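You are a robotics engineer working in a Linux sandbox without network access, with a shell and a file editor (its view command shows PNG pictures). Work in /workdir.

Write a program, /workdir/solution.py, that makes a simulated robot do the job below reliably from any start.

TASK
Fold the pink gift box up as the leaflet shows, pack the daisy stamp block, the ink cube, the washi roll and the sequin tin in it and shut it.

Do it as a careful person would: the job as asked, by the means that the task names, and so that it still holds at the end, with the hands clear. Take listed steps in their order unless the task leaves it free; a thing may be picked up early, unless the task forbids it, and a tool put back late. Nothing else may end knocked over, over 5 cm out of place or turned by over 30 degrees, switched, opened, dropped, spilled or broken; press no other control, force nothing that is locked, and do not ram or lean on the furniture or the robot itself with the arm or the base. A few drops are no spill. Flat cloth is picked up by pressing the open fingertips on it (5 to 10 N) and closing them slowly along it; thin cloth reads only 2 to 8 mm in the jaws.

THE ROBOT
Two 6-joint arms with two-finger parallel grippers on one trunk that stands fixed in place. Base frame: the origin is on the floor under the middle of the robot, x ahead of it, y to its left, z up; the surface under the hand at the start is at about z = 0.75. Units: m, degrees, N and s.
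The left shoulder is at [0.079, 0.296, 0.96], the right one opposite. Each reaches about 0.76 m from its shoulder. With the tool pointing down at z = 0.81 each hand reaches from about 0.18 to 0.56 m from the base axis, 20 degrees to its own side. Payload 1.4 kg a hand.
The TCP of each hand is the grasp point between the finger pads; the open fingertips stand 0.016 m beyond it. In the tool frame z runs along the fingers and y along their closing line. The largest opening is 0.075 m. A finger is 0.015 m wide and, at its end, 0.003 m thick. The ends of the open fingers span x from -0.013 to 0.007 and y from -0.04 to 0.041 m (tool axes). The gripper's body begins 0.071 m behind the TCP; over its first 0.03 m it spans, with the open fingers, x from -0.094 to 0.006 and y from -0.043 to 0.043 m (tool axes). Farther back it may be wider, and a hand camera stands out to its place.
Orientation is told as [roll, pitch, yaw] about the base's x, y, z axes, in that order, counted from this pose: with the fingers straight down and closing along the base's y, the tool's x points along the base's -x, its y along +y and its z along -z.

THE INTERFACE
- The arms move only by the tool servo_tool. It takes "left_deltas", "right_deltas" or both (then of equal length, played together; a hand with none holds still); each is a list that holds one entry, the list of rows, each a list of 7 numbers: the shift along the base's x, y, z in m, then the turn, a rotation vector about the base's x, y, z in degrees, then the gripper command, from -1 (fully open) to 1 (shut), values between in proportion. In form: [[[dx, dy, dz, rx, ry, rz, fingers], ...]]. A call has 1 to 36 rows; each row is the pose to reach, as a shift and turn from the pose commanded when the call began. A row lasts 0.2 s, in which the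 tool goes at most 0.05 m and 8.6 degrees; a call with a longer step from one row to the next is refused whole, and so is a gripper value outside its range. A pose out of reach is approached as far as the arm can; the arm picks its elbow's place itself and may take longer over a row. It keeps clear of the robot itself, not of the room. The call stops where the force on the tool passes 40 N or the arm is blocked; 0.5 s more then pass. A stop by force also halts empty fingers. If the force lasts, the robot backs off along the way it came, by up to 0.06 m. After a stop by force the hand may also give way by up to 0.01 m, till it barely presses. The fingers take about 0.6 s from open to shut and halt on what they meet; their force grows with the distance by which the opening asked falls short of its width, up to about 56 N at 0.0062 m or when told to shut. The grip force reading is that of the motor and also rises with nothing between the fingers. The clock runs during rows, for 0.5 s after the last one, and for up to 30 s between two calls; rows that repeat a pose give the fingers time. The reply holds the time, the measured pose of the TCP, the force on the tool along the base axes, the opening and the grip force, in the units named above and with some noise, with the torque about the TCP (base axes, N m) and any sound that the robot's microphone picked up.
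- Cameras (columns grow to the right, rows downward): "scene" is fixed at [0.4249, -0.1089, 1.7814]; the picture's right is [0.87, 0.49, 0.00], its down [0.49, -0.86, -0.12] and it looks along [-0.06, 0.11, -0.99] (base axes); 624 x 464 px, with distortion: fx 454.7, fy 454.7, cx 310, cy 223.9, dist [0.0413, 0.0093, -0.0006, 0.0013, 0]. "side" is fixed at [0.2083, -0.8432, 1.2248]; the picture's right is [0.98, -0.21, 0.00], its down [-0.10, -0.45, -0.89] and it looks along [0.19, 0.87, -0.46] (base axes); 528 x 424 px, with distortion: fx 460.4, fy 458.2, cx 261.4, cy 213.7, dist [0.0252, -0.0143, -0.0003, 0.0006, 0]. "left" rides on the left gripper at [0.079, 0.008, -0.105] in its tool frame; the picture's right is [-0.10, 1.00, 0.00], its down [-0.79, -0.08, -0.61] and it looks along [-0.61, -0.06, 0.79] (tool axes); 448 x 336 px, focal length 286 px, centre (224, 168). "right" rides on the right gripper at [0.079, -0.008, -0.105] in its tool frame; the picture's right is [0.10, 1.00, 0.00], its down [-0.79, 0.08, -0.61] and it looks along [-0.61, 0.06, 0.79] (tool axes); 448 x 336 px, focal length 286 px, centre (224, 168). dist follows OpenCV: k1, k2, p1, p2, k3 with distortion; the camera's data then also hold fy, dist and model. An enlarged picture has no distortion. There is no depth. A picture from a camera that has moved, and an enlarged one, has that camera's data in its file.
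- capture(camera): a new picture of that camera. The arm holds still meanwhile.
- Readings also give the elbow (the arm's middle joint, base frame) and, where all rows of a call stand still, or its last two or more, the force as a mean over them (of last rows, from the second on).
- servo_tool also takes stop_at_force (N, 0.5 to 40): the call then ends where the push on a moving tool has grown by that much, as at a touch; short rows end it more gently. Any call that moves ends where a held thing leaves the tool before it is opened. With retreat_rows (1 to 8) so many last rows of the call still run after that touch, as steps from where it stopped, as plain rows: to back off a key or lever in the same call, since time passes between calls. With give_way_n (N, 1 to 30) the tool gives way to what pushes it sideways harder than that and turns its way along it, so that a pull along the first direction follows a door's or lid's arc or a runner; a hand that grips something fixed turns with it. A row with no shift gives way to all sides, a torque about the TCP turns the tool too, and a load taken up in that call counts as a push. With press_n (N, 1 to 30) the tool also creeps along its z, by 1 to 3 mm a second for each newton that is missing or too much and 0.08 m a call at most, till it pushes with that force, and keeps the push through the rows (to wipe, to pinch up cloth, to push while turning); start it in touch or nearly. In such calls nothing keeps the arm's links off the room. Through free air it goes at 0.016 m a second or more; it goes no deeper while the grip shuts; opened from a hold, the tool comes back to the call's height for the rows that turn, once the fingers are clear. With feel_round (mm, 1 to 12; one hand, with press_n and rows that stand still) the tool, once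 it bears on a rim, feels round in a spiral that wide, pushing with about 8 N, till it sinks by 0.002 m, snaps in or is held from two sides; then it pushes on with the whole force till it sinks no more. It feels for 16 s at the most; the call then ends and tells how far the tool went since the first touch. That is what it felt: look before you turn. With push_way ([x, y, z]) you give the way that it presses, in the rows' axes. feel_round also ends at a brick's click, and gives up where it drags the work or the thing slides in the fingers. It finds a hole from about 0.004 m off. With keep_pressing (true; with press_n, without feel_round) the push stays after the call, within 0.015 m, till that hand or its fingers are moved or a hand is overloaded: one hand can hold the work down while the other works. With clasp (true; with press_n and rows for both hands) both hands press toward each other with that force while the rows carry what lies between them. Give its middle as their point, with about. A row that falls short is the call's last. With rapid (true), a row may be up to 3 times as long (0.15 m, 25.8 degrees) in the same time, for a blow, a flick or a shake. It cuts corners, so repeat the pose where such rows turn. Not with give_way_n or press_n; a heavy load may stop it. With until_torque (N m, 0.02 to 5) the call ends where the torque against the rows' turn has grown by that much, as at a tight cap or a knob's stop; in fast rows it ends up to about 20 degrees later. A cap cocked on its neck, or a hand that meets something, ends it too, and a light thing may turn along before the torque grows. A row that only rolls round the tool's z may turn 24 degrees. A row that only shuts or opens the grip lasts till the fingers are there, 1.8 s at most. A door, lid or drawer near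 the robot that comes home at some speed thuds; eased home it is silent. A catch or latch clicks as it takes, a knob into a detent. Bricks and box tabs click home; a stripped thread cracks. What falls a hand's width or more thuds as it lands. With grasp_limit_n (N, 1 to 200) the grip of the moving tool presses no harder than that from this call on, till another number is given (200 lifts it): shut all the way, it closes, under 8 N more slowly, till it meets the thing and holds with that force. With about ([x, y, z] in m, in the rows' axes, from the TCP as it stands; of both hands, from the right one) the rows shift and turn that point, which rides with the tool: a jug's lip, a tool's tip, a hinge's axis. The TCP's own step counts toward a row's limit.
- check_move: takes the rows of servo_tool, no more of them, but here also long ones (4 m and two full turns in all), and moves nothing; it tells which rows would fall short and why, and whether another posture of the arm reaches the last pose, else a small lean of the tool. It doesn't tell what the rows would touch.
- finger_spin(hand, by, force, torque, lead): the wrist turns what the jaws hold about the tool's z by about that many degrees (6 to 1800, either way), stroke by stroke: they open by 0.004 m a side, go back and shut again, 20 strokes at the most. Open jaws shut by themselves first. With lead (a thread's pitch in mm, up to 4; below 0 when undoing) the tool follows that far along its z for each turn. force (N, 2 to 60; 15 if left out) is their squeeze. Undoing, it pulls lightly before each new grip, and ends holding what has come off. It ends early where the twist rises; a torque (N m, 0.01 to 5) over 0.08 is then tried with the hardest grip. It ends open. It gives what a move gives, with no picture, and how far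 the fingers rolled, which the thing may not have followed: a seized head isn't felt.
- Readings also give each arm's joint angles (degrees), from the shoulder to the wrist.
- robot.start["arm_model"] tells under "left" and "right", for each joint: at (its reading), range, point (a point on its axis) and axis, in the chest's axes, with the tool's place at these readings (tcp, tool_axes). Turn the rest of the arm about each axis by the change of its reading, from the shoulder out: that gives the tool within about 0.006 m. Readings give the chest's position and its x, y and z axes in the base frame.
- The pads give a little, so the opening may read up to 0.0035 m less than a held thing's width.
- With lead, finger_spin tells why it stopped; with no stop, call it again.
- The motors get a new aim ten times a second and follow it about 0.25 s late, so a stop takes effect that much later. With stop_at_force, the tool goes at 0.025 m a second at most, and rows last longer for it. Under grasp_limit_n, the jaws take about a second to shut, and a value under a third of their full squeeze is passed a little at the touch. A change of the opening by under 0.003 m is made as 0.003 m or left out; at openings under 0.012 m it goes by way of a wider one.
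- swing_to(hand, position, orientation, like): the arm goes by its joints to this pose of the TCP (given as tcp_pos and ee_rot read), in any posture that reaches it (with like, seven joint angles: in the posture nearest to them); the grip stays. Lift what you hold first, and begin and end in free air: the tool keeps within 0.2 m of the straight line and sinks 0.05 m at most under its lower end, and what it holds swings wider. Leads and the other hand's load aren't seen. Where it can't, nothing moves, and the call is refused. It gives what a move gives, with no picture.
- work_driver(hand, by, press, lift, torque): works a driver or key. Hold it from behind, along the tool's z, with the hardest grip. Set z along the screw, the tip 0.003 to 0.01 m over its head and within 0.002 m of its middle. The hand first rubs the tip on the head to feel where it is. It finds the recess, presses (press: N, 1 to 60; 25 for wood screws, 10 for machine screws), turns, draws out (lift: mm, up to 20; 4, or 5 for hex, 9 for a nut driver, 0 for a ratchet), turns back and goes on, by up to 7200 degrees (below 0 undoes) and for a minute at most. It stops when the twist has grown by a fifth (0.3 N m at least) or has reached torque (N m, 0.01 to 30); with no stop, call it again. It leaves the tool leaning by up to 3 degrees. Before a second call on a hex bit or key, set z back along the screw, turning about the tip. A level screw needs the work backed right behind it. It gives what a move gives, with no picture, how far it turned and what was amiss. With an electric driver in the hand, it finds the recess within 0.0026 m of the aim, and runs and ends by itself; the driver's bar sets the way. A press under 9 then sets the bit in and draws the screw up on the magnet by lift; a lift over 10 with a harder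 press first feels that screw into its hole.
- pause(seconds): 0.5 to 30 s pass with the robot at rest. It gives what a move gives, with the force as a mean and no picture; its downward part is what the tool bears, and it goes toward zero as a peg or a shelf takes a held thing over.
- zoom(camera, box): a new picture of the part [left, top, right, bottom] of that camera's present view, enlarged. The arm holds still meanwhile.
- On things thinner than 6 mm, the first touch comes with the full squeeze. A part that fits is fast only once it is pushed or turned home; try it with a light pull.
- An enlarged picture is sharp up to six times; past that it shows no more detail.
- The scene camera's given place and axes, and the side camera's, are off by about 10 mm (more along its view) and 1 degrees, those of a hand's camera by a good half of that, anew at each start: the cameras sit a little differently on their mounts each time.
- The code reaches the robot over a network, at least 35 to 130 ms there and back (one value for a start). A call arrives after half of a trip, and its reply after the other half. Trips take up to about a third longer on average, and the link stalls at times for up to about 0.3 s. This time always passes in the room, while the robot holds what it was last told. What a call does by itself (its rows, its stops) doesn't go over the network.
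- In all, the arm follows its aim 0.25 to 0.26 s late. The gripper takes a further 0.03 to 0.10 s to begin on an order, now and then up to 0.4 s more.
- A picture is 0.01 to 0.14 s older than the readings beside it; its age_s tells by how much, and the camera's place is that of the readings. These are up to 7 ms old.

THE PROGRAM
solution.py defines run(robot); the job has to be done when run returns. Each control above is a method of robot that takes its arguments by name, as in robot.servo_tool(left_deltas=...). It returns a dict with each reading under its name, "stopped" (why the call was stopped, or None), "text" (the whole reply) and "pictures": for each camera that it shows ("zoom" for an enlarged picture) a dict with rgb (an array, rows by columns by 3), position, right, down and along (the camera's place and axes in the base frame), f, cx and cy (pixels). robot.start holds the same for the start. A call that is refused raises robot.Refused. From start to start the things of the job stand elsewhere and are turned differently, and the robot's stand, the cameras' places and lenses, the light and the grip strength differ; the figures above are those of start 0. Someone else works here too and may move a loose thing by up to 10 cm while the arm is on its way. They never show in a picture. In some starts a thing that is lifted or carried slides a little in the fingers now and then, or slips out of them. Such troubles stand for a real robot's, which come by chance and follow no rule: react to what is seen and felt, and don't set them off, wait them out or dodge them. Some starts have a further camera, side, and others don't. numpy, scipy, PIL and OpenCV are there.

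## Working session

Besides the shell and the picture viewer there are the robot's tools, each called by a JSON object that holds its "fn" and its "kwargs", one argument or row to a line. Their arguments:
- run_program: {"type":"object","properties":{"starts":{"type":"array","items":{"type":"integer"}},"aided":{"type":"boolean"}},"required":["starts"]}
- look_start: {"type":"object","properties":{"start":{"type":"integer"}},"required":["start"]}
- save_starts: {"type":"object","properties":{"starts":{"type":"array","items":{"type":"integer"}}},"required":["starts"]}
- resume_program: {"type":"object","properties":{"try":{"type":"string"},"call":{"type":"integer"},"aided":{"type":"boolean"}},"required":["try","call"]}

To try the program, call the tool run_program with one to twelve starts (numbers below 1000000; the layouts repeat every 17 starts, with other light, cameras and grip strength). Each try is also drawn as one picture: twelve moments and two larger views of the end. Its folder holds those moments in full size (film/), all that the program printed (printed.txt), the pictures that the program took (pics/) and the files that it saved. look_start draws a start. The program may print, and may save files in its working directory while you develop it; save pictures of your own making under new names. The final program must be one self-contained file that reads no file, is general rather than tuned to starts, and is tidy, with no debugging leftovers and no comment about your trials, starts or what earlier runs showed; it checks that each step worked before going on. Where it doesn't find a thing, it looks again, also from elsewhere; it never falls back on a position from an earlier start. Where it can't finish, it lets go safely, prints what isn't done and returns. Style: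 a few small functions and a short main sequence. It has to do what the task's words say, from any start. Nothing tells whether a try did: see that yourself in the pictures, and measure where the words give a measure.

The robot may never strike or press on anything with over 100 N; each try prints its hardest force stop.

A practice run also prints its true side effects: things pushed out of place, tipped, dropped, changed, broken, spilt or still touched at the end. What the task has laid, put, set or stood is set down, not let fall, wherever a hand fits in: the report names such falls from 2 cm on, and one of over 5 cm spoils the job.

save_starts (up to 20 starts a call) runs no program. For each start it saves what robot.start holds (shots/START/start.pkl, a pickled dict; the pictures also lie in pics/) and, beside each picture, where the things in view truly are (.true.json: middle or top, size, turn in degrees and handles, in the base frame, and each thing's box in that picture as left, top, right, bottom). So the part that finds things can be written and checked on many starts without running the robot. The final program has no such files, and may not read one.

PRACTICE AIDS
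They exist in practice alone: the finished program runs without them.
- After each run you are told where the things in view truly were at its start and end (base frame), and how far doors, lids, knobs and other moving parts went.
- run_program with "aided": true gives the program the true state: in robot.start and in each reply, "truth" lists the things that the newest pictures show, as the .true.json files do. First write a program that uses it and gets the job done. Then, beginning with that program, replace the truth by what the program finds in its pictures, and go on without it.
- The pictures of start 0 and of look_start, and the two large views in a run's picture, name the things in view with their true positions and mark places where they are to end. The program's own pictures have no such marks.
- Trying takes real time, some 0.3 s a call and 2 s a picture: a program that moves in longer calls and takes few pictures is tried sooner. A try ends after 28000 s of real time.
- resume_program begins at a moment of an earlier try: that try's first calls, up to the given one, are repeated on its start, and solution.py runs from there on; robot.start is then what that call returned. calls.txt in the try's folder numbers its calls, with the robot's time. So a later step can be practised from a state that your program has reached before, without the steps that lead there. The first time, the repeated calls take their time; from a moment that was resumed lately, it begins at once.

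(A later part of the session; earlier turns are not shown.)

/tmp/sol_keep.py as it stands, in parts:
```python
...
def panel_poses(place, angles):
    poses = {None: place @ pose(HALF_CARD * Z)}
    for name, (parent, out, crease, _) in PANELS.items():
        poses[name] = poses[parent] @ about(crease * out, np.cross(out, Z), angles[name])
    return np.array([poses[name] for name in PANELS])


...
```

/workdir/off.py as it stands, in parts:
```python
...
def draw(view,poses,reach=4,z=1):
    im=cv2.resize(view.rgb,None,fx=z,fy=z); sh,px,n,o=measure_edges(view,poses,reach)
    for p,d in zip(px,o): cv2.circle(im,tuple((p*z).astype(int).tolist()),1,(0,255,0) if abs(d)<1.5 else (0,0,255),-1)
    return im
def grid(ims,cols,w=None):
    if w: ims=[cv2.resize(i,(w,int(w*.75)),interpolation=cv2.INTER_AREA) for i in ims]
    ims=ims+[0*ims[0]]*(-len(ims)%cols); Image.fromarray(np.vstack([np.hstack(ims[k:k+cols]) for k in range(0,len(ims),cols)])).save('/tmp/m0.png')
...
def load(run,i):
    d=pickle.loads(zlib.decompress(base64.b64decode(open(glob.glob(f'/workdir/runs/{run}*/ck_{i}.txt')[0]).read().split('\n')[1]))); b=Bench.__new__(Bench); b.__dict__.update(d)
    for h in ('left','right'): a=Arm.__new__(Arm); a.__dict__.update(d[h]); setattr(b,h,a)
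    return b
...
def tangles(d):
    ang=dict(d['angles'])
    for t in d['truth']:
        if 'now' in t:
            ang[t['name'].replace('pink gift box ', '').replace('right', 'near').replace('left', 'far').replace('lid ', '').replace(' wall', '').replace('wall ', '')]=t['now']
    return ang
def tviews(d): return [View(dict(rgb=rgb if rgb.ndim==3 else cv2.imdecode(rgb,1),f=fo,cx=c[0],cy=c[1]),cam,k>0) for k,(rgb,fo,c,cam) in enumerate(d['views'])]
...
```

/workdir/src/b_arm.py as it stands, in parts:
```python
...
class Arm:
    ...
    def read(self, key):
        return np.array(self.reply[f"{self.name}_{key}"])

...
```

```bash
cd /workdir; f() { sed -n "/== done $2/,/$3/p" runs/086_start$1/log.txt | sed 's/TEXT.*left the tool.*/LEFT/' | grep -v "^IK" | tr -s ' ' | sed 's/ Ty[-0-9.]*//' | cut -c1-150; }
echo '#11'; f 11 2 'FAILED' | sed -n '22,28p'; echo '#3'; f 3 2 FAILED | sed -n '19,27p'; for s in 4 13; do echo "#$s"; f $s 2 '== done 3' | tail -9 | head -7; done; echo '#3 ear';  f 3 1 '== done 2' | tail -5
python3 - <<'E'
exec(open('/workdir/off.py').read())
ims=[]
for s,n in ((13,23),(13,34),(4,24)):
    d=pickle.load(open(f'/workdir/runs/086_start{s}/look_{n:03d}.pkl','rb')); P=panel_poses(d['place'],tangles(d))
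    for v in tviews(d): ims.append(draw(v,inv(v.camera)@P))
grid(ims[::2]+ims[1::2],3,500)
E
```

```text
#11
drawn l [-16 89 33] e [ 4 1 13] F [-1 1 32] o9/34 box [-1 -2 0 0 0] 
 look#22 [ 391. -222.] -11.2 sc 332 off [-1 0 1 0 0] front 54(52.4)
hold r [-21 -37 4] e [-2 2 -1] F [ 1 -1 28] o4/0 box [-1 0 0 0 0] ffe:87 fs:89 front:52 inner:64 nfe:85 ns:87 top:54
under l [-12 166 8] e [8 2 1] F [-2 1 1] o0/8 box [-1 0 0 0 0] 
0 l [-12 154 23] e [ 8 -8 8] F [ 0 0 -1] o0/8 box [-1 0 0 0 0] 
45 l [-21 129 65] e [-1 -1 1] F [ 0 0 -1] o0/8 box [-1 0 0 0 0] 
90 l [-17 75 88] e [ 3 3 12] F [-4 5 7] o49/0 box [-1 0 0 0 0] front:64 inner:62 nfe:87 top:53
#3
low l [-11 80 34] e [ 9 -8 24] F [-2 2 19] o17/8 box [-1 -1 0 0 0] 
squeezed l [-12 83 32] e [ 8 -5 22] F [-4 4 11] o16/28 box [-1 -1 0 0 0] inner:59
drawn l [-14 85 35] e [ 6 -3 15] F [-3 2 28] o13/15 box [-1 -1 0 0 0] front:89 inner:64 top:96
low l [-11 81 31] e [ 9 -7 21] F [-2 1 20] o17/9 box [-1 -1 0 0 0] 
squeezed l [-13 83 28] e [ 7 -5 18] F [-4 5 10] o16/41 box [-1 -1 0 0 0] inner:66 top:94
drawn l [-13 83 26] e [ 7 -5 6] F [ 1 -1 31] o15/25 box [-1 -1 0 0 0] inner:76 top:88
 look#20 [ 411. -250.] -10.5 sc 323 off [ 1 -1 1 0 0] front 54(52.5)
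hold r [-23 -37 4] e [-3 3 0] F [ 2 -2 29] o3/0 box [ 1 -1 0 0 0] ffe:83 fs:84 front:52 inner:43 nfe:86 ns:86 top:57
under l [-22 167 7] e [-2 3 0] F [-2 1 2] o0/33 box [1 0 0 0 0] 
#4
(181, [-1, -2, -6]) l [-19 48 56] e [ 1 -1 4] F [0 3 9] o48/1 box [ 0 0 0 -1 0] ffe:98 fs:87 inner:16 nfe:98 ns:87 top:74
(213, [0, -2, -3]) l [-33 50 24] e [-13 -3 -12] F [-2 1 1] o37/3 box [ 0 0 0 -1 0] ffe:92 fs:90 inner:40 nfe:91 ns:90 top:97
upright l [-32 86 14] e [-12 -2 -10] F [-2 2 0] o26/7 box [ 1 0 0 -1 0] ffe:90 inner:59 nfe:90
low l [-30 84 5] e [-10 -4 -5] F [-3 1 14] o28/3 box [ 1 0 0 -1 0] front:90 inner:61
squeezed l [-28 85 7] e [-8 -3 -3] F [ 0 -3 1] o15/18 box [ 1 0 0 -1 0] fs:88 inner:100 ns:88 top:72
TEXT ['heard: click, click']
drawn l [-18 84 22] e [ 2 -4 2] F [ 0 0 16] o10/14 box [ 1 0 0 -1 0] top:81
#13
(213, [-2, -3, -4]) l [-27 51 26] e [-7 -2 -9] F [0 3 2] o36/3 box [-1 -1 0 0 0] ffe:92 fs:90 inner:39 nfe:91 ns:90 top:98
upright l [-28 87 15] e [-8 -1 -8] F [-3 3 2] o25/8 box [-1 -1 0 0 0] ffe:90 inner:59 nfe:90
low l [-26 86 15] e [-6 -2 5] F [-5 4 19] o25/10 box [-1 -1 0 0 0] 
squeezed l [-25 84 15] e [-5 -4 5] F [1 0 4] o17/24 box [-1 -1 0 0 0] fs:89 front:90 inner:91 ns:89 top:76
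TEXT ['heard: click, click']
drawn l [-17 87 19] e [ 3 -1 -1] F [-1 0 16] o10/12 box [ 0 -1 0 0 0] inner:99 top:82
 look#20 [ 379. -215.] -11.0 sc 291 off [-2 1 1 0 0] front 94(89.5)
#3 ear
ear [-41. -12. 75.] l [139 132 15] e [ 0 0 -1] F [-1 0 -1] o11/0 box [0 1 1 0 0] 
swept l [73 56 16] e [1 0 0] F [-4 4 1] o46/23 box [0 1 0 0 0] ffe:132 fs:62
 look#18 [ 413. -246.] -11.3 sc 172 off [0 1 1 0 0] ffe 75(78.5)
WRONG far front ear
== done 2 fold_ears call 262 sim 578 real 546
```

View /tmp/m0.png

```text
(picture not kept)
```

```bash
cd /workdir && wc -l src/*.py && cat src/a_geom.py src/b_arm.py
```

```text
   79 src/a_geom.py
  282 src/b_arm.py
   69 src/c_box.py
  316 src/d_eye.py
   77 src/dev.py
  511 src/e_steps.py
 1334 total
"""Fold the pink gift box, pack the four craft things in it and shut it.

Lengths are in mm, angles in degrees, forces in N. The world frame is the robot's
base frame lifted to the table top.
"""
import re

import cv2
import numpy as np
from numpy.linalg import inv, norm
from scipy.optimize import least_squares
from scipy.spatial.distance import cdist
from scipy.spatial.transform import Rotation

X, Y, Z = np.eye(3)
DOWN = np.diag([-1.0, 1.0, -1.0])


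class Stuck(Exception):
    """A step cannot be carried out."""


# ---------------------------------------------------------------- geometry

def world(metres):
    return np.array(metres) * 1000 - 750 * Z


def turn(axis, degrees):
    return cv2.Rodrigues(np.asarray(axis, float) * np.radians(degrees))[0]


def rotvec(R):
    return np.degrees(Rotation.from_matrix(R).as_rotvec())


def yaw_of(T):
    return np.degrees(np.arctan2(T[1, 0], T[0, 0]))


def pose(at=(0, 0, 0), R=np.eye(3)):
    T = np.eye(4)
    T[:3, :3], T[:3, 3] = R, at
    return T


def about(point, axis, degrees):
    R = turn(axis, degrees)
    return pose(point - R @ point, R)


def nudge(x):
    return pose(x[:3], turn(x[3:], 1))


def between(A, B):
    """Shift and rotation vector that lead from pose A to pose B."""
    return np.r_[B[:3, 3] - A[:3, 3], rotvec(B[:3, :3] @ A[:3, :3].T)]


def advance(A, step):
    return pose(A[:3, 3] + step[:3], turn(step[3:], 1) @ A[:3, :3])


def apply(T, points):
    return np.asarray(points, float) @ T[:3, :3].T + T[:3, 3]


def sin(degrees):
    return np.sin(np.radians(degrees))


def cos(degrees):
    return np.cos(np.radians(degrees))


def stated_pose(picture):
    axes = np.c_[picture["right"], picture["down"], picture["along"]]
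    return pose(world(picture["position"]), Rotation.from_matrix(axes).as_matrix())


# ---------------------------------------------------------------- the arms

JOINTS = [0, 1, 3, 4, 5, 6]
STIFFNESS = np.radians([80, 80, 80, 10, 10, 10]) * 1000  # N mm per degree
FRICTION = np.array([0.37, 0.31, 0.33, 0.8, 0.85, 0.9])  # degrees that a joint trails
FRICTION_PER_LEVER = np.array([0, 2.33, 2.3, 5, 5, 0]) / 1000
SAG_PER_LEVER = np.array([0, 2.5, 0, 9, 13, 0]) / 1000
FLEX = np.array([0.06, 0.05, 0.05, 0.9, 1, 0.9]) / 1000  # degrees per N mm that the readings miss
BACKLASH = 0.11
MOST_LEAD = 30  # degrees by which a push may turn the commanded pose
# Spread of what is calibrated: joint zeros, joint gains, arm base, camera mount.
ERROR_SPREAD = np.r_[[1.5] * 3, [4] * 3, [0.5] * 6, [20] * 3, [1.5] * 3, [0.5] * 6]
TIPS = pose(16 * Z)
HAND = [(6, -43, -75), (6, 43, -75), (-97, -43, -75), (-97, 43, -75), (79, 0, -105)]
TRUNK_X, TRUNK_Z = 188, 160  # the hand has to stay ahead of the one or above the other
PARKED = np.array([-50, 10, 90, 75, 90, 0])


def in_short_steps(last, rows):
    steps = []
    for goal, fingers in rows:
        step = between(last, goal)
        n = int(max(norm(step[:3]) / 48, norm(step[3:]) / 8.2)) + 1
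        steps += [(advance(last, step * (k + 1) / n), fingers) for k in range(n)]
        last = goal
    return steps


class Arm:
    """A soft arm, steered by where its fingertips truly are.

    Moves are given in `frame`. They lead the point between the fingertips or, with
    finger = 1 or -1, the tip on that side of the tool's y.
    """

    def __init__(self, robot, name):
        self.robot, self.name, self.reply = robot, name, robot.start
        model, chest = robot.start["arm_model"][name], world(robot.start["chest position"])
        self.home, ranges, points, axes = (np.array(model[key])[JOINTS]
                                           for key in ("at", "range", "point", "axis"))
        self.low, self.high = ranges.T
        self.low[2] = 38  # a straighter elbow does not follow its commands
        self.points, self.axes = points * 1000 + chest, axes / norm(axes, axis=1)[:, None]
        tool_axes = Rotation.from_matrix(np.transpose(model["tool_axes"])).as_matrix()
        self.tool = self.command = pose(np.array(model["tcp"]) * 1000 + chest, tool_axes)
        self.mount = inv(self.tool) @ stated_pose(robot.start["pictures"][name])
        self.errors, self.frame = np.zeros(len(ERROR_SPREAD)), np.eye(4)
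        self.q, self.way, self.trim = self.home.copy(), np.zeros(6), np.zeros(6)
        self.gap, self.finger, self.push, self.clicked = 75.0, 0, np.zeros(3), False
        self.rows, self.last_row, self.squeeze, self.adrift, self.other = [], (self.tool, -1), 25, False, None

    def chain(self, q):
        """The TCP as the robot reads it, and each joint's place and axis."""
        T, points, axes = np.eye(4), [], []
        for point, axis, angle in zip(self.points, self.axes, q - self.home):
            points.append(apply(T, point))
            axes.append(T[:3, :3] @ axis)
            T = T @ about(point, axis, angle)
        return T @ self.tool, np.array(points), np.array(axes)

    def torques(self, q, point, force):
        T, points, axes = self.chain(q)
        return (axes * np.cross(apply(T, point) - points, force)).sum(1)

    def true_tool(self, q, way=0, errors=None):
        e = self.errors if errors is None else errors
        slack = SAG_PER_LEVER * self.torques(q, (-44, 0, -120), -Z) - BACKLASH * way
        q = q + slack + e[:6] + e[6:12] * np.radians(q - self.home)
        return pose(400 * X) @ nudge(e[12:18]) @ pose(-400 * X) @ self.chain(q)[0]

    def true_camera(self, q, way, errors):
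        return self.true_tool(q, way, errors) @ nudge(errors[18:]) @ self.mount

    def solve(self, goal, q, true=True):
        """Joint readings that bring the TCP to the goal, and what is then missing."""
        low, high = (self.low + 3, self.high - 3) if true else (self.low - 30, self.high + 30)
        for _ in range(40):
            T, points, axes = self.chain(q)
            miss = between(self.true_tool(q) if true else T, goal) * [1, 1, 1, 2, 2, 2]
            if norm(miss) < 0.03:
                break
            J = np.c_[np.radians(np.cross(axes, T[:3, 3] - points)), 2 * axes].T
            for joint in (2, 5, 3, 0):
                step = np.linalg.solve(J.T @ J + 0.003 * np.eye(6), J.T @ miss)
                if q[joint] == (high if step[joint] > 0 else low)[joint]:
                    J[:, joint] = 0
            step /= max(1, abs(step).max() / 15)
            q = np.clip(q + step, low, high)
        return q, norm(miss)

    def reaches(self, T):
        q, miss = self.solve(T @ inv(TIPS), self.home)
        x, _, z = apply(self.chain(q)[0], HAND).T
        return miss < 1 and all((x > TRUNK_X) | (z > TRUNK_Z))

    def offset(self, point):
        """How far the hand's body truly is from where it is read, with the fingers at a point."""
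        q = self.solve(pose(point, DOWN), self.home)[0]
        return apply(self.true_tool(q) - self.chain(q)[0], -75 * Z)

    def first_reachable(self, frame, points, turns):
        """The first of the turns in which the fingertips reach all points."""
        for R in turns:
            if all(self.reaches(frame @ pose(at, R)) for at in points):
                return R
        raise Stuck(f"the {self.name} hand cannot reach")

    def heading(self, point):
        return np.degrees(np.arctan2(point[1] - self.points[0, 1], point[0] - self.points[0, 0]))

    def read(self, key):
        return np.array(self.reply[f"{self.name}_{key}"])

    def joints(self):
        R = Rotation.from_euler("xyz", self.read("ee_rot"), degrees=True).as_matrix() @ DOWN
        return self.solve(pose(world(self.read("tcp_pos")), R), self.read("joint angles")[JOINTS], False)[0]

    def opening(self):
        return self.read("opening") * 1000

    def led(self):
        return TIPS @ pose(self.finger * self.gap / 2 * Y)

    def aim(self, q=None):
        return inv(self.frame) @ self.true_tool(self.q if q is None else q) @ self.led()

    def at(self):
        return self.aim(self.joints() - FLEX * self.load())[:3, 3]

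    def load(self):
        torques = self.torques(self.q, self.led()[:3, 3], self.push)
        return torques / max(1, norm(torques * (1 / STIFFNESS + FLEX) @ self.chain(self.q)[2]) / MOST_LEAD)

    def queue(self, q, grip=None):
        """Add a row that leads the joints by their friction and by the push that is wanted."""
        self.way = np.clip(self.way + 12 * (q - self.q), -1, 1)
        self.trim *= np.exp(-abs(q - self.q) / 6)
        self.q = q
        lead = self.friction() * self.way + self.trim + self.load() * (1 / STIFFNESS + FLEX)
        goal = self.chain(np.clip(q + lead, self.low + 1, self.high - 1))[0]
        self.rows.append((goal, np.clip(1 - (self.gap if grip is None else grip) / 37.5, -1, 1)))

    def friction(self):
        return FRICTION + FRICTION_PER_LEVER * abs(self.torques(self.q, (-44, 0, -131), -Z))

    def plan(self, at=None, R=None, gap=None, push=None, grip=None, pace=12, rows=1):
        """Queue a straight move; what is left out stays. `grip` is an opening asked short of `gap`."""
        first, gap0, push0 = self.aim(), self.gap, self.push
        step = between(first, pose(first[:3, 3] if at is None else at, first[:3, :3] if R is None else R))
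        gap = gap0 if gap is None else gap
        push = push0 if push is None else self.frame[:3, :3] @ push
        n = int(np.ceil(max(rows, norm(step[:3]) / pace, norm(step[3:]) / min(pace / 2.5, 8),
                            abs(gap - gap0) / min(pace, 20), norm((push - push0) / [1.2, 1.2, 4]))))
        for t in np.arange(1, n + 1) / n:
            self.gap, self.push = gap0 + (gap - gap0) * t, push0 + (push - push0) * t
            q, miss = self.solve(self.frame @ advance(first, step * t) @ inv(self.led()), self.q)
            if miss > 2: log('IK short', self.name, round(miss), q)  #dev
            if miss > 15:
                raise Stuck(f"the {self.name} hand cannot reach")
            self.queue(q, grip)
        return self

    def play(self, squeeze=25):
        """Send the queued rows. Where something leaves the grip, note it and go on."""
        rows, self.rows, self.squeeze, stops = self.rows, [], squeeze, 0
        while rows:
            rows = in_short_steps(self.command, rows)
            part, self.last_row = rows[:36], rows[-1]
            deltas = [np.r_[between(self.command, T) / [1e3, 1e3, 1e3, 1, 1, 1], fingers].tolist()
                      for T, fingers in part]
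            self.other.reply, before = self.reply, self.command
            self.reply = self.robot.servo_tool(**{f"{self.name}_deltas": [deltas]}, grasp_limit_n=squeeze)
            remarks(self.reply)  #dev
            self.command, done = part[-1][0], len(part)
            self.clicked |= "click" in self.reply["text"]
            if self.reply["stopped"] or "out of reach" in self.reply["text"]:
                done, stops = int(re.search(r"rows? (\d+)|$", self.reply["text"])[1] or done), stops + 1
                self.recover([before, *(T for T, _ in part)][done - 1:done + 1])
                if stops > 3 or not re.search("left the tool|blocked", self.reply["text"]):
                    self.q, self.push, self.way, self.trim = self.joints(), 0 * Z, np.zeros(6), np.zeros(6)
                    self.last_row = self.command, part[done - 1][1]
                    raise Stuck(f"the {self.name} arm was held up")
                step = between(self.command, part[done - 1][0])
                rows[done:done] = [(advance(self.command, step * k / 8), part[done - 1][1]) for k in range(1, 9)]
            self.other.reply, rows = self.reply, rows[done:]

    def recover(self, step):
        """A stop sets both arms' commands to where they stood; the moving one has run on a little since."""
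        first, last = (self.solve(T, self.q, False)[0] for T in step)
        run_on = np.clip(1.25 * (last - first), -self.friction(), self.friction()) * bool(self.reply["stopped"])
        self.command, self.adrift = self.chain(self.joints() - run_on)[0], True
        if self.reply["stopped"]:
            other = self.other
            other.command, other.adrift, other.rows = other.chain(other.joints())[0], True, [other.last_row]
            other.reply, reply = self.reply, self.reply
            other.play(other.squeeze)
            self.reply = reply

    def go(self, *args, squeeze=25, **kwargs):
        self.plan(*args, **kwargs).play(squeeze)

    def follow(self, at, R=None, gap=None, more=0, least=-8, most=8):
        """A short move that pushes harder, within limits, as far as the card has kept the fingers from their aim."""
        axes = self.frame[:3, :3]
        levers = np.array([self.torques(self.q, self.led()[:3, 3], axis) for axis in axes.T])
        give = np.radians(levers / STIFFNESS) @ levers.T + np.eye(3)
        push = self.push @ axes + more + np.linalg.solve(give, self.aim()[:3, 3] - self.at())
        self.go(at, R, gap, np.clip(push, least, most), rows=2)

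    def settle(self, within=1.2):
        """Trim away what friction has left between the aim and the readings."""
        for _ in range(3):
            if norm(self.at() - self.aim()[:3, 3]) < within:
                break
            miss, friction = self.q - self.joints(), self.friction()
            held = friction * self.way + self.trim + miss
            off = abs(miss) > [0.05, 0.05, 0.07, 0.12, 0.15, 0.3]
            self.way = np.where(off, np.sign(miss), self.way)
            trim = np.where(held * self.way > 0.6 * friction, held, 0.85 * friction * self.way)
            self.trim = np.where(off, np.clip(trim - friction * self.way, -friction, friction), self.trim)
            self.go()

    def swing(self, q, height):
        """Queue a move through free air, joint by joint, that stays above a height."""
        first = self.q
        n = int(abs(q - first).max() / 5) + 2
        for t in np.arange(1, n + 1) / n:
            self.queue(self.raised(first + (q - first) * (0.5 - cos(180 * t) / 2), height))

    def raised(self, q, height):
        T = self.true_tool(q)
        return self.solve(pose(max(0, height - (T @ TIPS)[2, 3]) * Z) @ T, q)[0]

    def rise(self, height):
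        """Go up into free air. After a stop the commanded pose is unknown, so it is set anew there."""
        self.push = 0 * Z
        self.swing(self.raised(self.q, height), -50)
        if self.adrift:
            self.play()
            self.reply = self.robot.swing_to(
                hand=self.name, position=(self.command[:3, 3] / 1000 + 0.75 * Z).tolist(),
                orientation=Rotation.from_matrix(self.command[:3, :3] @ DOWN).as_euler("xyz", degrees=True).tolist(),
                like=self.read("joint angles").tolist())
            remarks(self.reply)  #dev
            self.adrift = False

    def travel(self, frame, at, R, gap, finger=0, height=100):
        """Rise, cross over at a safe height and come down to a pose in a new frame."""
        self.rise(height)
        self.frame, self.gap, self.finger = frame, gap, finger
        q, miss = self.solve(frame @ pose(at, R) @ inv(self.led()), self.home)
        if miss > 15:
            raise Stuck(f"the {self.name} hand cannot reach")
        self.swing(self.raised(q, height), height)
        self.plan().go(at, R, rows=2)

    def ease(self):
        """Stop pushing, then stop gripping."""
        if self.push.any():
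            self.go(push=0 * Z)
        if self.read("grasp_force") > 3:
            self.go(gap=min(75, self.opening() + 14), rows=3)

    def park(self):
        if abs(self.q - PARKED).max() > 1:
            self.ease()
            self.rise(200)
            self.gap = 75
            self.swing(PARKED, 180)
            self.play()

    def touch(self):
        """Come down until the fingers bear, and take where they stand as the aim."""
        for _ in range(15):
            self.go(self.aim()[:3, 3] - 3 * Z)
            if _ > 6: log('touch', self.at(), self.aim()[:3, 3], self.read('ft_force'))  #dev
            if self.read("ft_force")[2] > 2 and self.at()[2] - self.aim()[2, 3] > 4:
                self.q = self.joints()
                return
        raise Stuck("the fingers found nothing to bear on")
```

```bash
cd /workdir && cat src/c_box.py src/d_eye.py
```

```text
# ---------------------------------------------------------------- the box
# In the box's frame x points to the side that is far from the robot, y to the front wall.

def mirrored(half):
    return half + [(-x, y) for x, y in half[::-1]]


def cut_pattern():
    """Each panel's parent, the way it sticks out, its crease's place that way, its outline."""
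    panels = {
        "base": (None, Y, 0, mirrored([(96.5, -86.5), (96.5, 86.5)])),
        "front": ("base", Y, 86.5, mirrored([(97.7, 86.5), (97.7, 134.7)])),
        "top": ("front", Y, 134.7, mirrored([(93.5, 134.7), (93.5, 141.3)])),
        "inner": ("top", Y, 141.3, mirrored([(93.5, 141.3), (91, 186.5), (70, 186.5),
                                             (70, 189.3), (36, 189.3), (36, 186.5)])),
        "back": ("base", -Y, 86.5, mirrored([(96.5, -134.7), (96.5, -86.5)])),
        "lid": ("back", -Y, 134.7, mirrored([(92.3, -297.5), (92.3, -134.7)])),
        "flap": ("lid", -Y, 297.5, mirrored([(76, -336.5), (87.5, -297.5)])),
    }
    for s, which in ((1, "far"), (-1, "near")):
        side = f"{which} side"
        for name, parent, out, crease, outline in (
                ("side", "base", s * X, 96.5, [(96.5, -83.3), (144.5, -83.3), (144.5, 83.3), (96.5, 83.3)]),
                ("front ear", side, Y, 83.3,
                 [(99.5, 83.3), (142.6, 83.3), (142.6, 122), (133, 142.3), (99.5, 142.3)]),
                ("back ear", side, -Y, 83.3,
                 [(99.5, -138.3), (133, -138.3), (142.6, -119), (142.6, -83.3), (99.5, -83.3)]),
                ("wing", "lid", s * X, 92.3, [(92.3, -290), (132, -274.5), (132, -184), (125, -170),
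                                              (116, -156), (105, -145.5), (92.3, -140)])):
            panels[f"{which} {name}"] = (parent, out, crease, [(s * x, y) for x, y in outline][::s])
    return panels


PANELS = cut_pattern()
SLOTS = [[(a, 77.5), (a, 81.7), (b, 81.7), (b, 77.5)] for a, b in ((35, 71.2), (-71.2, -35))]
HALF_CARD = 1.5


def inside(outline, points):
    a = np.array(outline)
    d, y = np.roll(a, -1, 0) - a, points[:, 1, None] - a[:, 1]
    crossed = ((y < 0) != (y < d[:, 1])) & (points[:, 0, None] < a[:, 0] + y * d[:, 0] / (d[:, 1] + 1e-9))
    return crossed.sum(1) % 2 == 1


def rim_points():
    """Points round all panels: place, outward normal, panel number, whether the edge is cut."""
    outlines = [panel[3] for panel in PANELS.values()]
    found = []
    for number, outline in [*enumerate(outlines), *((0, slot) for slot in SLOTS)]:
        corners = np.c_[outline, np.zeros(len(outline))]
        for a, edge in zip(corners, np.roll(corners, -1, 0) - corners):
            n = int(norm(edge) / 4)
            found += [(a + edge * (k + 0.5) / n, np.cross(edge, Z) / norm(edge), number) for k in range(n)]
    points, normals, numbers = map(np.array, zip(*found))
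    beyond = sum(inside(outline, points + 0.2 * normals).astype(int) for outline in outlines + SLOTS)
    return points, normals, numbers, beyond != 1


RIM, RIM_NORMAL, RIM_PANEL, RIM_CUT = rim_points()


def panel_poses(place, angles):
    poses = {None: place @ pose(HALF_CARD * Z)}
    for name, (parent, out, crease, _) in PANELS.items():
        poses[name] = poses[parent] @ about(crease * out, np.cross(out, Z), angles[name])
    return np.array([poses[name] for name in PANELS])


# ---------------------------------------------------------------- seeing

class View:
    """A picture, with the place of its camera and maps for finding the card's edges."""

    def __init__(self, picture, camera, from_hand=False):
        self.rgb, self.camera = picture["rgb"], camera
        self.focal, self.centre = picture["f"], np.array([picture["cx"], picture["cy"]])
        r, g, b = cv2.GaussianBlur(self.rgb.astype(np.float32), (0, 0), 0.7).transpose(2, 0, 1)
        self.tint = 0.65 * r + 0.35 * b - g
        self.pink = self.tint / (g + 20)
        dark = cv2.morphologyEx(np.uint8(r < 62), cv2.MORPH_OPEN, np.ones((7, 7)))
        self.clear = 1 - cv2.dilate(dark, np.ones((9, 9))).astype(np.float32)
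        self.telling = np.float32((self.pink > 0.1) | (r > 100) & from_hand)  # from above, a light patch may be an arm

    def pixels(self, points):
        """Where points given in the camera's frame appear."""
        return points[..., :2] / np.maximum(points[..., 2:], 1) * self.focal + self.centre

    def nearest_edges(self, pixels, normals, reach):
        """How far along each normal the pink ends: very far where it does not, nan where that is hidden."""
        t = np.arange(-reach - 3, reach + 3.1, 0.5)
        line = pixels[:, None] + normals[:, None] * t[:, None]
        tint, pink, clear = (sample(image, line) for image in (self.tint, self.pink, self.clear))
        drop = 1 - (0.6 * tint[:, 8:-4] + 0.4 * tint[:, 10:-2]) / np.maximum(tint[:, 2:-10], 1)
        slope = tint[:, 4:-8] - tint[:, 8:-4]
        good = (slope >= np.roll(slope, 1, 1)) & (slope > np.roll(slope, -1, 1)) & (slope > 2)
        good &= (pink[:, :-12] > 0.1) & (clear[:, 6:-6] + clear[:, 12:] > 1.99) & (drop > 0.3)
        merit = good * (1 + np.minimum(drop, 0.8) - 0.5 * abs(t[6:-6]) / reach)
        near = merit.argmax(1)[:, None] + np.arange(3, 9)
        weight = np.take_along_axis(np.maximum(-np.diff(tint), 1e-6), near, 1)
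        offsets = np.where(good.any(1), (weight * t[near]).sum(1) / weight.sum(1) + 0.25, 1e4)
        return np.where(good.any(1) | (sample(self.telling, line[None, :, len(t) // 2 - 3])[0] > 0.5), offsets, np.nan)


def sample(image, pixels):
    return cv2.remap(image, np.float32(pixels - 0.5), None, cv2.INTER_LINEAR)


def on_rim(poses, offset=0):
    """The rim points on the faces that the camera sees; poses and points are in its frame."""
    facing = -np.sign((poses[:, :3, 2] * poses[:, :3, 3]).sum(1))
    points = RIM + offset + HALF_CARD * facing[RIM_PANEL, None] * Z
    return np.einsum("nij,nj->ni", poses[RIM_PANEL, :3, :3], points) + poses[RIM_PANEL, :3, 3]


def card_depth(poses, points):
    """At what fraction of the way to each point the line of sight first meets card."""
    depth = np.full(len(points), np.inf)
    for back, panel in zip(inv(poses), PANELS.values()):
        rays = points @ back[:3, :3].T
        t = (np.sign(back[2, 3]) * HALF_CARD - back[2, 3]) / (rays[:, 2] + 1e-9)
        met = (t > 0) & inside(panel[3], back[:3, 3] + rays * t[:, None])
        depth[met] = np.minimum(depth, t)[met]
    return depth


def measure_edges(view, poses, reach):
    """The rim points that should show as an edge: number, pixel, normal, offset of the edge seen."""
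    points, outer = on_rim(poses), on_rim(poses, 4 * RIM_NORMAL)
    pixels = view.pixels(points)
    normals = (view.pixels(on_rim(poses, np.cross(Z, RIM_NORMAL))) - pixels) @ [[0, -1], [1, 0]]
    normals /= norm(normals, axis=1)[:, None] + 1e-9
    width = ((view.pixels(outer) - pixels) * normals).sum(1)
    normals *= np.sign(width)[:, None]
    cut_shows = RIM_CUT & (((outer - points) * points).sum(1) < -norm(points, axis=1))
    shown = (card_depth(poses, points) > 1 - 2 / norm(points, axis=1)) & (points[:, 2] > 30)
    shown &= (cut_shows | np.isinf(card_depth(poses, outer))) & (abs(width) > 0.5)
    shown = np.flatnonzero(shown & (sample(view.clear, pixels[None])[0] > 0.99))
    offsets = view.nearest_edges(pixels[shown], normals[shown], reach) if len(shown) else np.zeros(0)
    shown = shown[~np.isnan(offsets)]
    return shown, pixels[shown], normals[shown], offsets[~np.isnan(offsets)]


def fit_edges(views, model, spread, x, reaches):
    """Fit x so that model(x), the panel poses in each view's frame, lies on the edges seen.

    Returns x, its remaining uncertainty, and the edges met less half of those missed.
    """
    for reach in reaches:
        now, moved = model(x), [model(x + 0.01 * e) for e in np.eye(len(x))]
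        J, offsets = [], []
        for k, view in enumerate(views):
            shown, pixels, normals, offset = measure_edges(view, now[k], reach)
            J.append([((view.pixels(on_rim(m[k])[shown]) - pixels) * normals).sum(1) * 100 for m in moved])
            offsets.append(offset)
        J, offsets, step = np.hstack(J).T, np.hstack(offsets), 0 * x
        for sharpness in range(2, 8):
            weight = (2 / reach / (1 + ((offsets - J @ step) * sharpness / reach) ** 2)) ** 2
            known = J.T @ (J * weight[:, None]) + np.diag(spread ** -2.0)
            step = np.linalg.solve(known, J.T @ (weight * offsets) - x / spread ** 2)
        x = x + step
    met = abs(offsets - J @ step) < 1.5
    return x, np.sqrt(np.diag(inv(known))), met.sum() - 0.5 * (~met).sum()


CELL = 4
GRID = np.stack(np.meshgrid(np.arange(0, 900, CELL), np.arange(-800, 600, CELL), [0], indexing="ij"), -1)[:, :, 0]


def from_above(view, image, height, grid=GRID):
    return sample(image, view.pixels(apply(inv(view.camera), grid + height * Z)))


class Bench:
    """The robot's arms and cameras, and what is known of the box."""

    def __init__(self, robot):
        self.robot, self.left, self.right = robot, Arm(robot, "left"), Arm(robot, "right")
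        self.left.other, self.right.other = self.right, self.left
        self.scene, self.scene_fix = robot.start["pictures"]["scene"], np.eye(4)
        self.place, self.angles = np.eye(4), dict.fromkeys(PANELS, 0.0)

    def scene_view(self, points=None):
        """An undistorted picture from the scene camera, enlarged to the given points."""
        size = np.array(self.scene["rgb"].shape[1::-1])
        corners = np.array([0 * size, size])
        if points is not None:
            whole = View(self.scene, self.scene_fix @ stated_pose(self.scene))
            pixels = whole.pixels(apply(inv(whole.camera), points))
            corners = np.clip([pixels.min(0) - 25, pixels.max(0) + 25], [[0], [40]], [size - 40, size])
        picture = self.robot.zoom(camera="scene", box=corners.astype(int).ravel().tolist())["pictures"]["zoom"]
        return View(picture, self.scene_fix @ stated_pose(picture))

    def hand_view(self, arm):
        picture = self.robot.capture(camera=arm.name)["pictures"][arm.name]
        q = arm.solve(stated_pose(picture) @ inv(arm.mount), arm.q, False)[0]
        view = View(picture, arm.true_camera(q, arm.way, arm.errors), True)
        view.posture = q, arm.way
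        return view

    def crease(self, name):
        """A frame on a panel's crease: x points into the parent panel, z out of its inner face."""
        parent, out, distance, _ = PANELS[name]
        T = panel_poses(self.place, self.angles)[list(PANELS).index(parent)]
        return T @ pose(distance * out, np.c_[-out, np.cross(out, Z), Z])

    def middle(self, name):
        return on_rim(panel_poses(self.place, self.angles))[RIM_PANEL == list(PANELS).index(name)].mean(0)

    def search(self):
        """Find the box roughly, wherever it lies, by its shape from above."""
        view = self.scene_view()
        seen = np.float32(from_above(view, view.pink, 3) > 0.15) - 0.5 * from_above(view, view.clear, 3)
        slant = (self.place - view.camera)[:2, 3] / view.camera[2, 3]
        matches = []
        for yaw in range(-180, 180, 4):
            shape = np.zeros((181, 181), np.float32)
            for T, panel in zip(panel_poses(pose(R=turn(Z, yaw)), self.angles), PANELS.values()):
                corners = panel[3] @ T[:3, :2].T + T[:3, 3]
                cv2.fillPoly(shape, [np.int32((corners[:, :2] + corners[:, 2:] * slant)[:, ::-1] / CELL + 90.5)], 1)
            overlap = cv2.filter2D(seen, -1, shape, borderType=cv2.BORDER_CONSTANT)
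            matches.append((overlap.max(), yaw, overlap.argmax()))
        _, yaw, cell = max(matches)
        self.place = pose(GRID.reshape(-1, 3)[cell], turn(Z, yaw))
        log('search', self.place[:2, 3], yaw)  #dev

    def look(self, arm=None, name=None):
        """Measure where the box lies and how far one crease is folded, from above and from a hand."""
        views = [self.scene_view(on_rim(panel_poses(self.place, self.angles)))]
        views += [self.hand_view(arm)] if arm else []
        names = [name] if name else []
        spread = np.r_[20, 20, 8, [15] * len(names), [1.5] * 3, [0.3] * 3, 1, 1]
        keep('look', views=[(cv2.imencode('.jpg', v.rgb, [1, 97])[1].ravel(), v.focal, v.centre, v.camera) for v in views], place=self.place, angles=dict(self.angles), name=name, truth=self.robot.truth, to_mine=getattr(self, 'to_mine', None), arm=arm and arm.name)  #dev

        def unpack(x, guess):
            angles = {**self.angles, **{name: guess + change for name, change in zip(names, x[3:])}}
            return self.place @ pose((x[0], x[1], 0), turn(Z, x[2])), angles

        def attempt(guess):
            def model(x):
                poses, errors = panel_poses(*unpack(x, guess)), (pose((*x[-2:], 0)), nudge(x[-8:-2]))
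                return [inv(view.camera @ error) @ poses for view, error in zip(views, errors)]
            return *fit_edges(views, model, spread, 0 * spread, (30, 20, 12, 7, 4, 3)), guess

        x, doubt, score, guess = max(map(attempt, range(0, 106, 10) if name else [0]), key=lambda result: result[2])
        if score < 20:
            log('  look#%d low' % _kept[0], score)  #dev
            raise Stuck("the box is not seen as it should be")
        self.place, self.angles = unpack(x, guess)
        report(self, names, score, x, doubt)  #dev

    def let_go(self):
        for move in Arm.ease, Arm.park:
            move(self.left)
            move(self.right)


def find_blank(bench):
    """Find the flat blank from above, and true the scene camera up on it."""
    bench.search()
    view = bench.scene_view(apply(bench.place, RIM))

    def place(x):
        return bench.place @ pose((x[0], x[1], 0), turn(Z, x[2]))

    x, _, score = fit_edges([view], lambda x: [inv(view.camera @ nudge(x[3:])) @ panel_poses(place(x), bench.angles)],
                            np.r_[50, 50, 20, 10, 10, 20, 1, 1, 0.5], np.zeros(9), (20, 12, 7, 4, 3, 3))
    log('blank', place(x)[:2, 3], x, score)  #dev
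    if score < 150:
        raise Stuck("the flat box was not found")
    bench.place, bench.scene_fix = place(x), view.camera @ nudge(x[3:]) @ inv(view.camera) @ bench.scene_fix


def true_mount(views, mount):
    """Where the camera sits on the hand, from where it sees the corners of the open fingertips."""
    corners = np.array([[6.4, -38.7, 15], [6.4, 38.7, 15]])
    red = np.float32(np.percentile([view.rgb[..., 0] for view in views], 60, axis=0))
    window = np.stack(np.meshgrid(np.arange(-35, 35, 0.25), np.arange(-45, 45, 0.25)), -1)

    def expected(x):
        return views[0].pixels(apply(inv(pose(x[:3], turn(Z, x[3])) @ mount), corners))

    seen = []
    for pixel in expected(np.zeros(4)):
        patch = sample(red, pixel + window)
        parts = cv2.connectedComponents(np.uint8(patch < (patch[-1].min() + np.median(patch[:40])) / 2))[1]
        finger = parts == parts[-1, patch[-1].argmin()]
        top = finger.any(1).argmax()
        seen.append(pixel + [window[top, finger[top + 6], 0].mean(), window[top, 0, 1]])
    x = least_squares(lambda x: (expected(x) - seen).ravel(), np.zeros(4)).x
    log('mount', x)  #dev
    return pose(x[:3], turn(Z, x[3])) @ mount


def calibrate(bench, arm, viewpoints):
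    """Learn from views of the flat blank how far the arm's readings are off."""
    place, flat, views = bench.place, panel_poses(bench.place, bench.angles), []
    for at, R in viewpoints:
        arm.travel(np.eye(4), at, R, 75, height=90)
        views.append(bench.hand_view(arm))
    arm.park()
    bench.look()
    if norm(between(place, bench.place)) > 2.5:
        raise Stuck("the box was moved")
    arm.mount = true_mount(views, arm.mount)

    def refit(errors, count, reaches):
        def model(x):
            return [inv(arm.true_camera(*view.posture, x)) @ flat for view in views[:count]]
        errors, _, score = fit_edges(views[:count], model, ERROR_SPREAD, errors, reaches)
        return score, tuple(errors)

    wrist_errors = [np.r_[0, 0, 0, a, b, np.zeros(19)] for a in (-5, 0, 5) for b in (-4, 0, 4)]
    score, errors = max(refit(errors, 2, (40, 30, 20, 12, 7, 4)) for errors in wrist_errors)
    for count in range(3, len(views) + 1):
        score, errors = refit(np.array(errors), count, (25, 12, 6, 3))
        log(score, end=' ')  #dev
    log('cal', arm.name, np.array(errors))  #dev
    if score < 70 * len(views):
        raise Stuck(f"the {arm.name} hand could not be trued up")
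    arm.errors = np.array(errors)


# Log ratios red/green and green/blue, counted from those of the table.
COLOURS = {"table": (0, 0), "board": (0.14, 0.26), "card": (0.36, -0.08), "card in shade": (0.6, 0.05),
           "daisy stamp block": (0.28, 0.32), "sequin tin": (0.07, 0.5),
           "ink cube": (-0.36, -0.42), "washi roll": (-0.33, 0.4)}
# Width of each thing, and how far down from its top it keeps its colour.
THINGS = {"daisy stamp block": (45, 14), "ink cube": (34, 9), "washi roll": (46, 19), "sequin tin": (42, 0)}
SQUARE, TOP = ("daisy stamp block", "ink cube"), 28


def colour_mask(view, name):
    logs = np.log(cv2.GaussianBlur(np.float32(view.rgb), (0, 0), 0.8) + 8)
    ratios = logs[..., :2] - logs[..., 1:]

    def commonest(colour):
        lit = ratios[view.clear > 0]
        for spread in (0.12, 0.08, 0.06, 0.04, 0.04):
            colour = np.median([colour, *lit[norm(lit - colour, axis=1) < spread][::20]], axis=0)
        return colour

    ratios -= commonest((0.05, 0.09))
    ratios *= np.clip(norm(COLOURS["board"]) / norm(commonest(COLOURS["board"])), 0.8, 1.3)
    nearest = np.argmin([norm(ratios - colour, axis=2) for colour in COLOURS.values()], 0)
    return np.float32(nearest == list(COLOURS).index(name))


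def find_thing(view, name):
    """The pose of a thing's foot, or None where it is not seen whole."""
    width, depth = THINGS[name]
    mask = colour_mask(view, name)
    cell = cv2.blur(from_above(view, mask, TOP), (width // CELL,) * 2).argmax()
    patch = (GRID[:121, :121] - GRID[60, 60]) / CELL + GRID.reshape(-1, 3)[cell]
    foot = np.ones(patch.shape[:2], np.uint8)
    for height in (TOP, TOP - depth):
        seen = cv2.blur(from_above(view, mask, height, patch), (3, 3)) > 0.5
        seen = cv2.morphologyEx(np.uint8(seen), cv2.MORPH_CLOSE, np.ones((9, 9)))
        outlines = cv2.findContours(seen, cv2.RETR_EXTERNAL, cv2.CHAIN_APPROX_NONE)[0]
        if not outlines:
            return None
        foot *= cv2.fillConvexPoly(0 * seen, cv2.convexHull(max(outlines, key=len)), 1)
    if not 0.5 < foot.sum() / width ** 2 < 1.35:
        return None
    points = patch[foot > 0]
    return pose(points.mean(0), turn(Z, cv2.minAreaRect(np.float32(points[:, :2]))[2]))


def find_room(bench):
    """Find the table's near edge and the board. Away from the robot, the table is free as far as the blank lies."""
    view, (x, y) = bench.scene_view(), bench.place[:2, 3]
    shade = np.log(from_above(view, np.float32(view.rgb[..., 1]), 0) + 10)[:, abs(GRID[0, :, 1] - y) < 350]
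    steps, places = np.median(abs(shade[2:] - shade[:-2]), axis=1), GRID[1:-1, 0, 0]
    steps *= (x - 300 < places) & (places < x - 155)
    bench.edge = places[steps > 0.5 * steps.max()].max()
    bench.far = apply(bench.place, RIM)[:, 0].max()
    wood = np.uint8(cv2.blur(from_above(view, colour_mask(view, "board"), 8), (3, 3)) > 0.4)
    near = (GRID[..., 0] > bench.edge) & (norm(GRID - apply(bench.place, 300 * Y), axis=2) < 400)
    _, parts, stats, _ = cv2.connectedComponentsWithStats(wood * near)
    if len(stats) < 2:
        raise Stuck("the board with the things was not found")
    bench.board = GRID[parts == 1 + stats[1:, cv2.CC_STAT_AREA].argmax()][:, :2]
    log('room', bench.edge, round(bench.far), len(bench.board), bench.board.mean(0), bench.board[bench.board[:, 1].argmin()])  #dev
```

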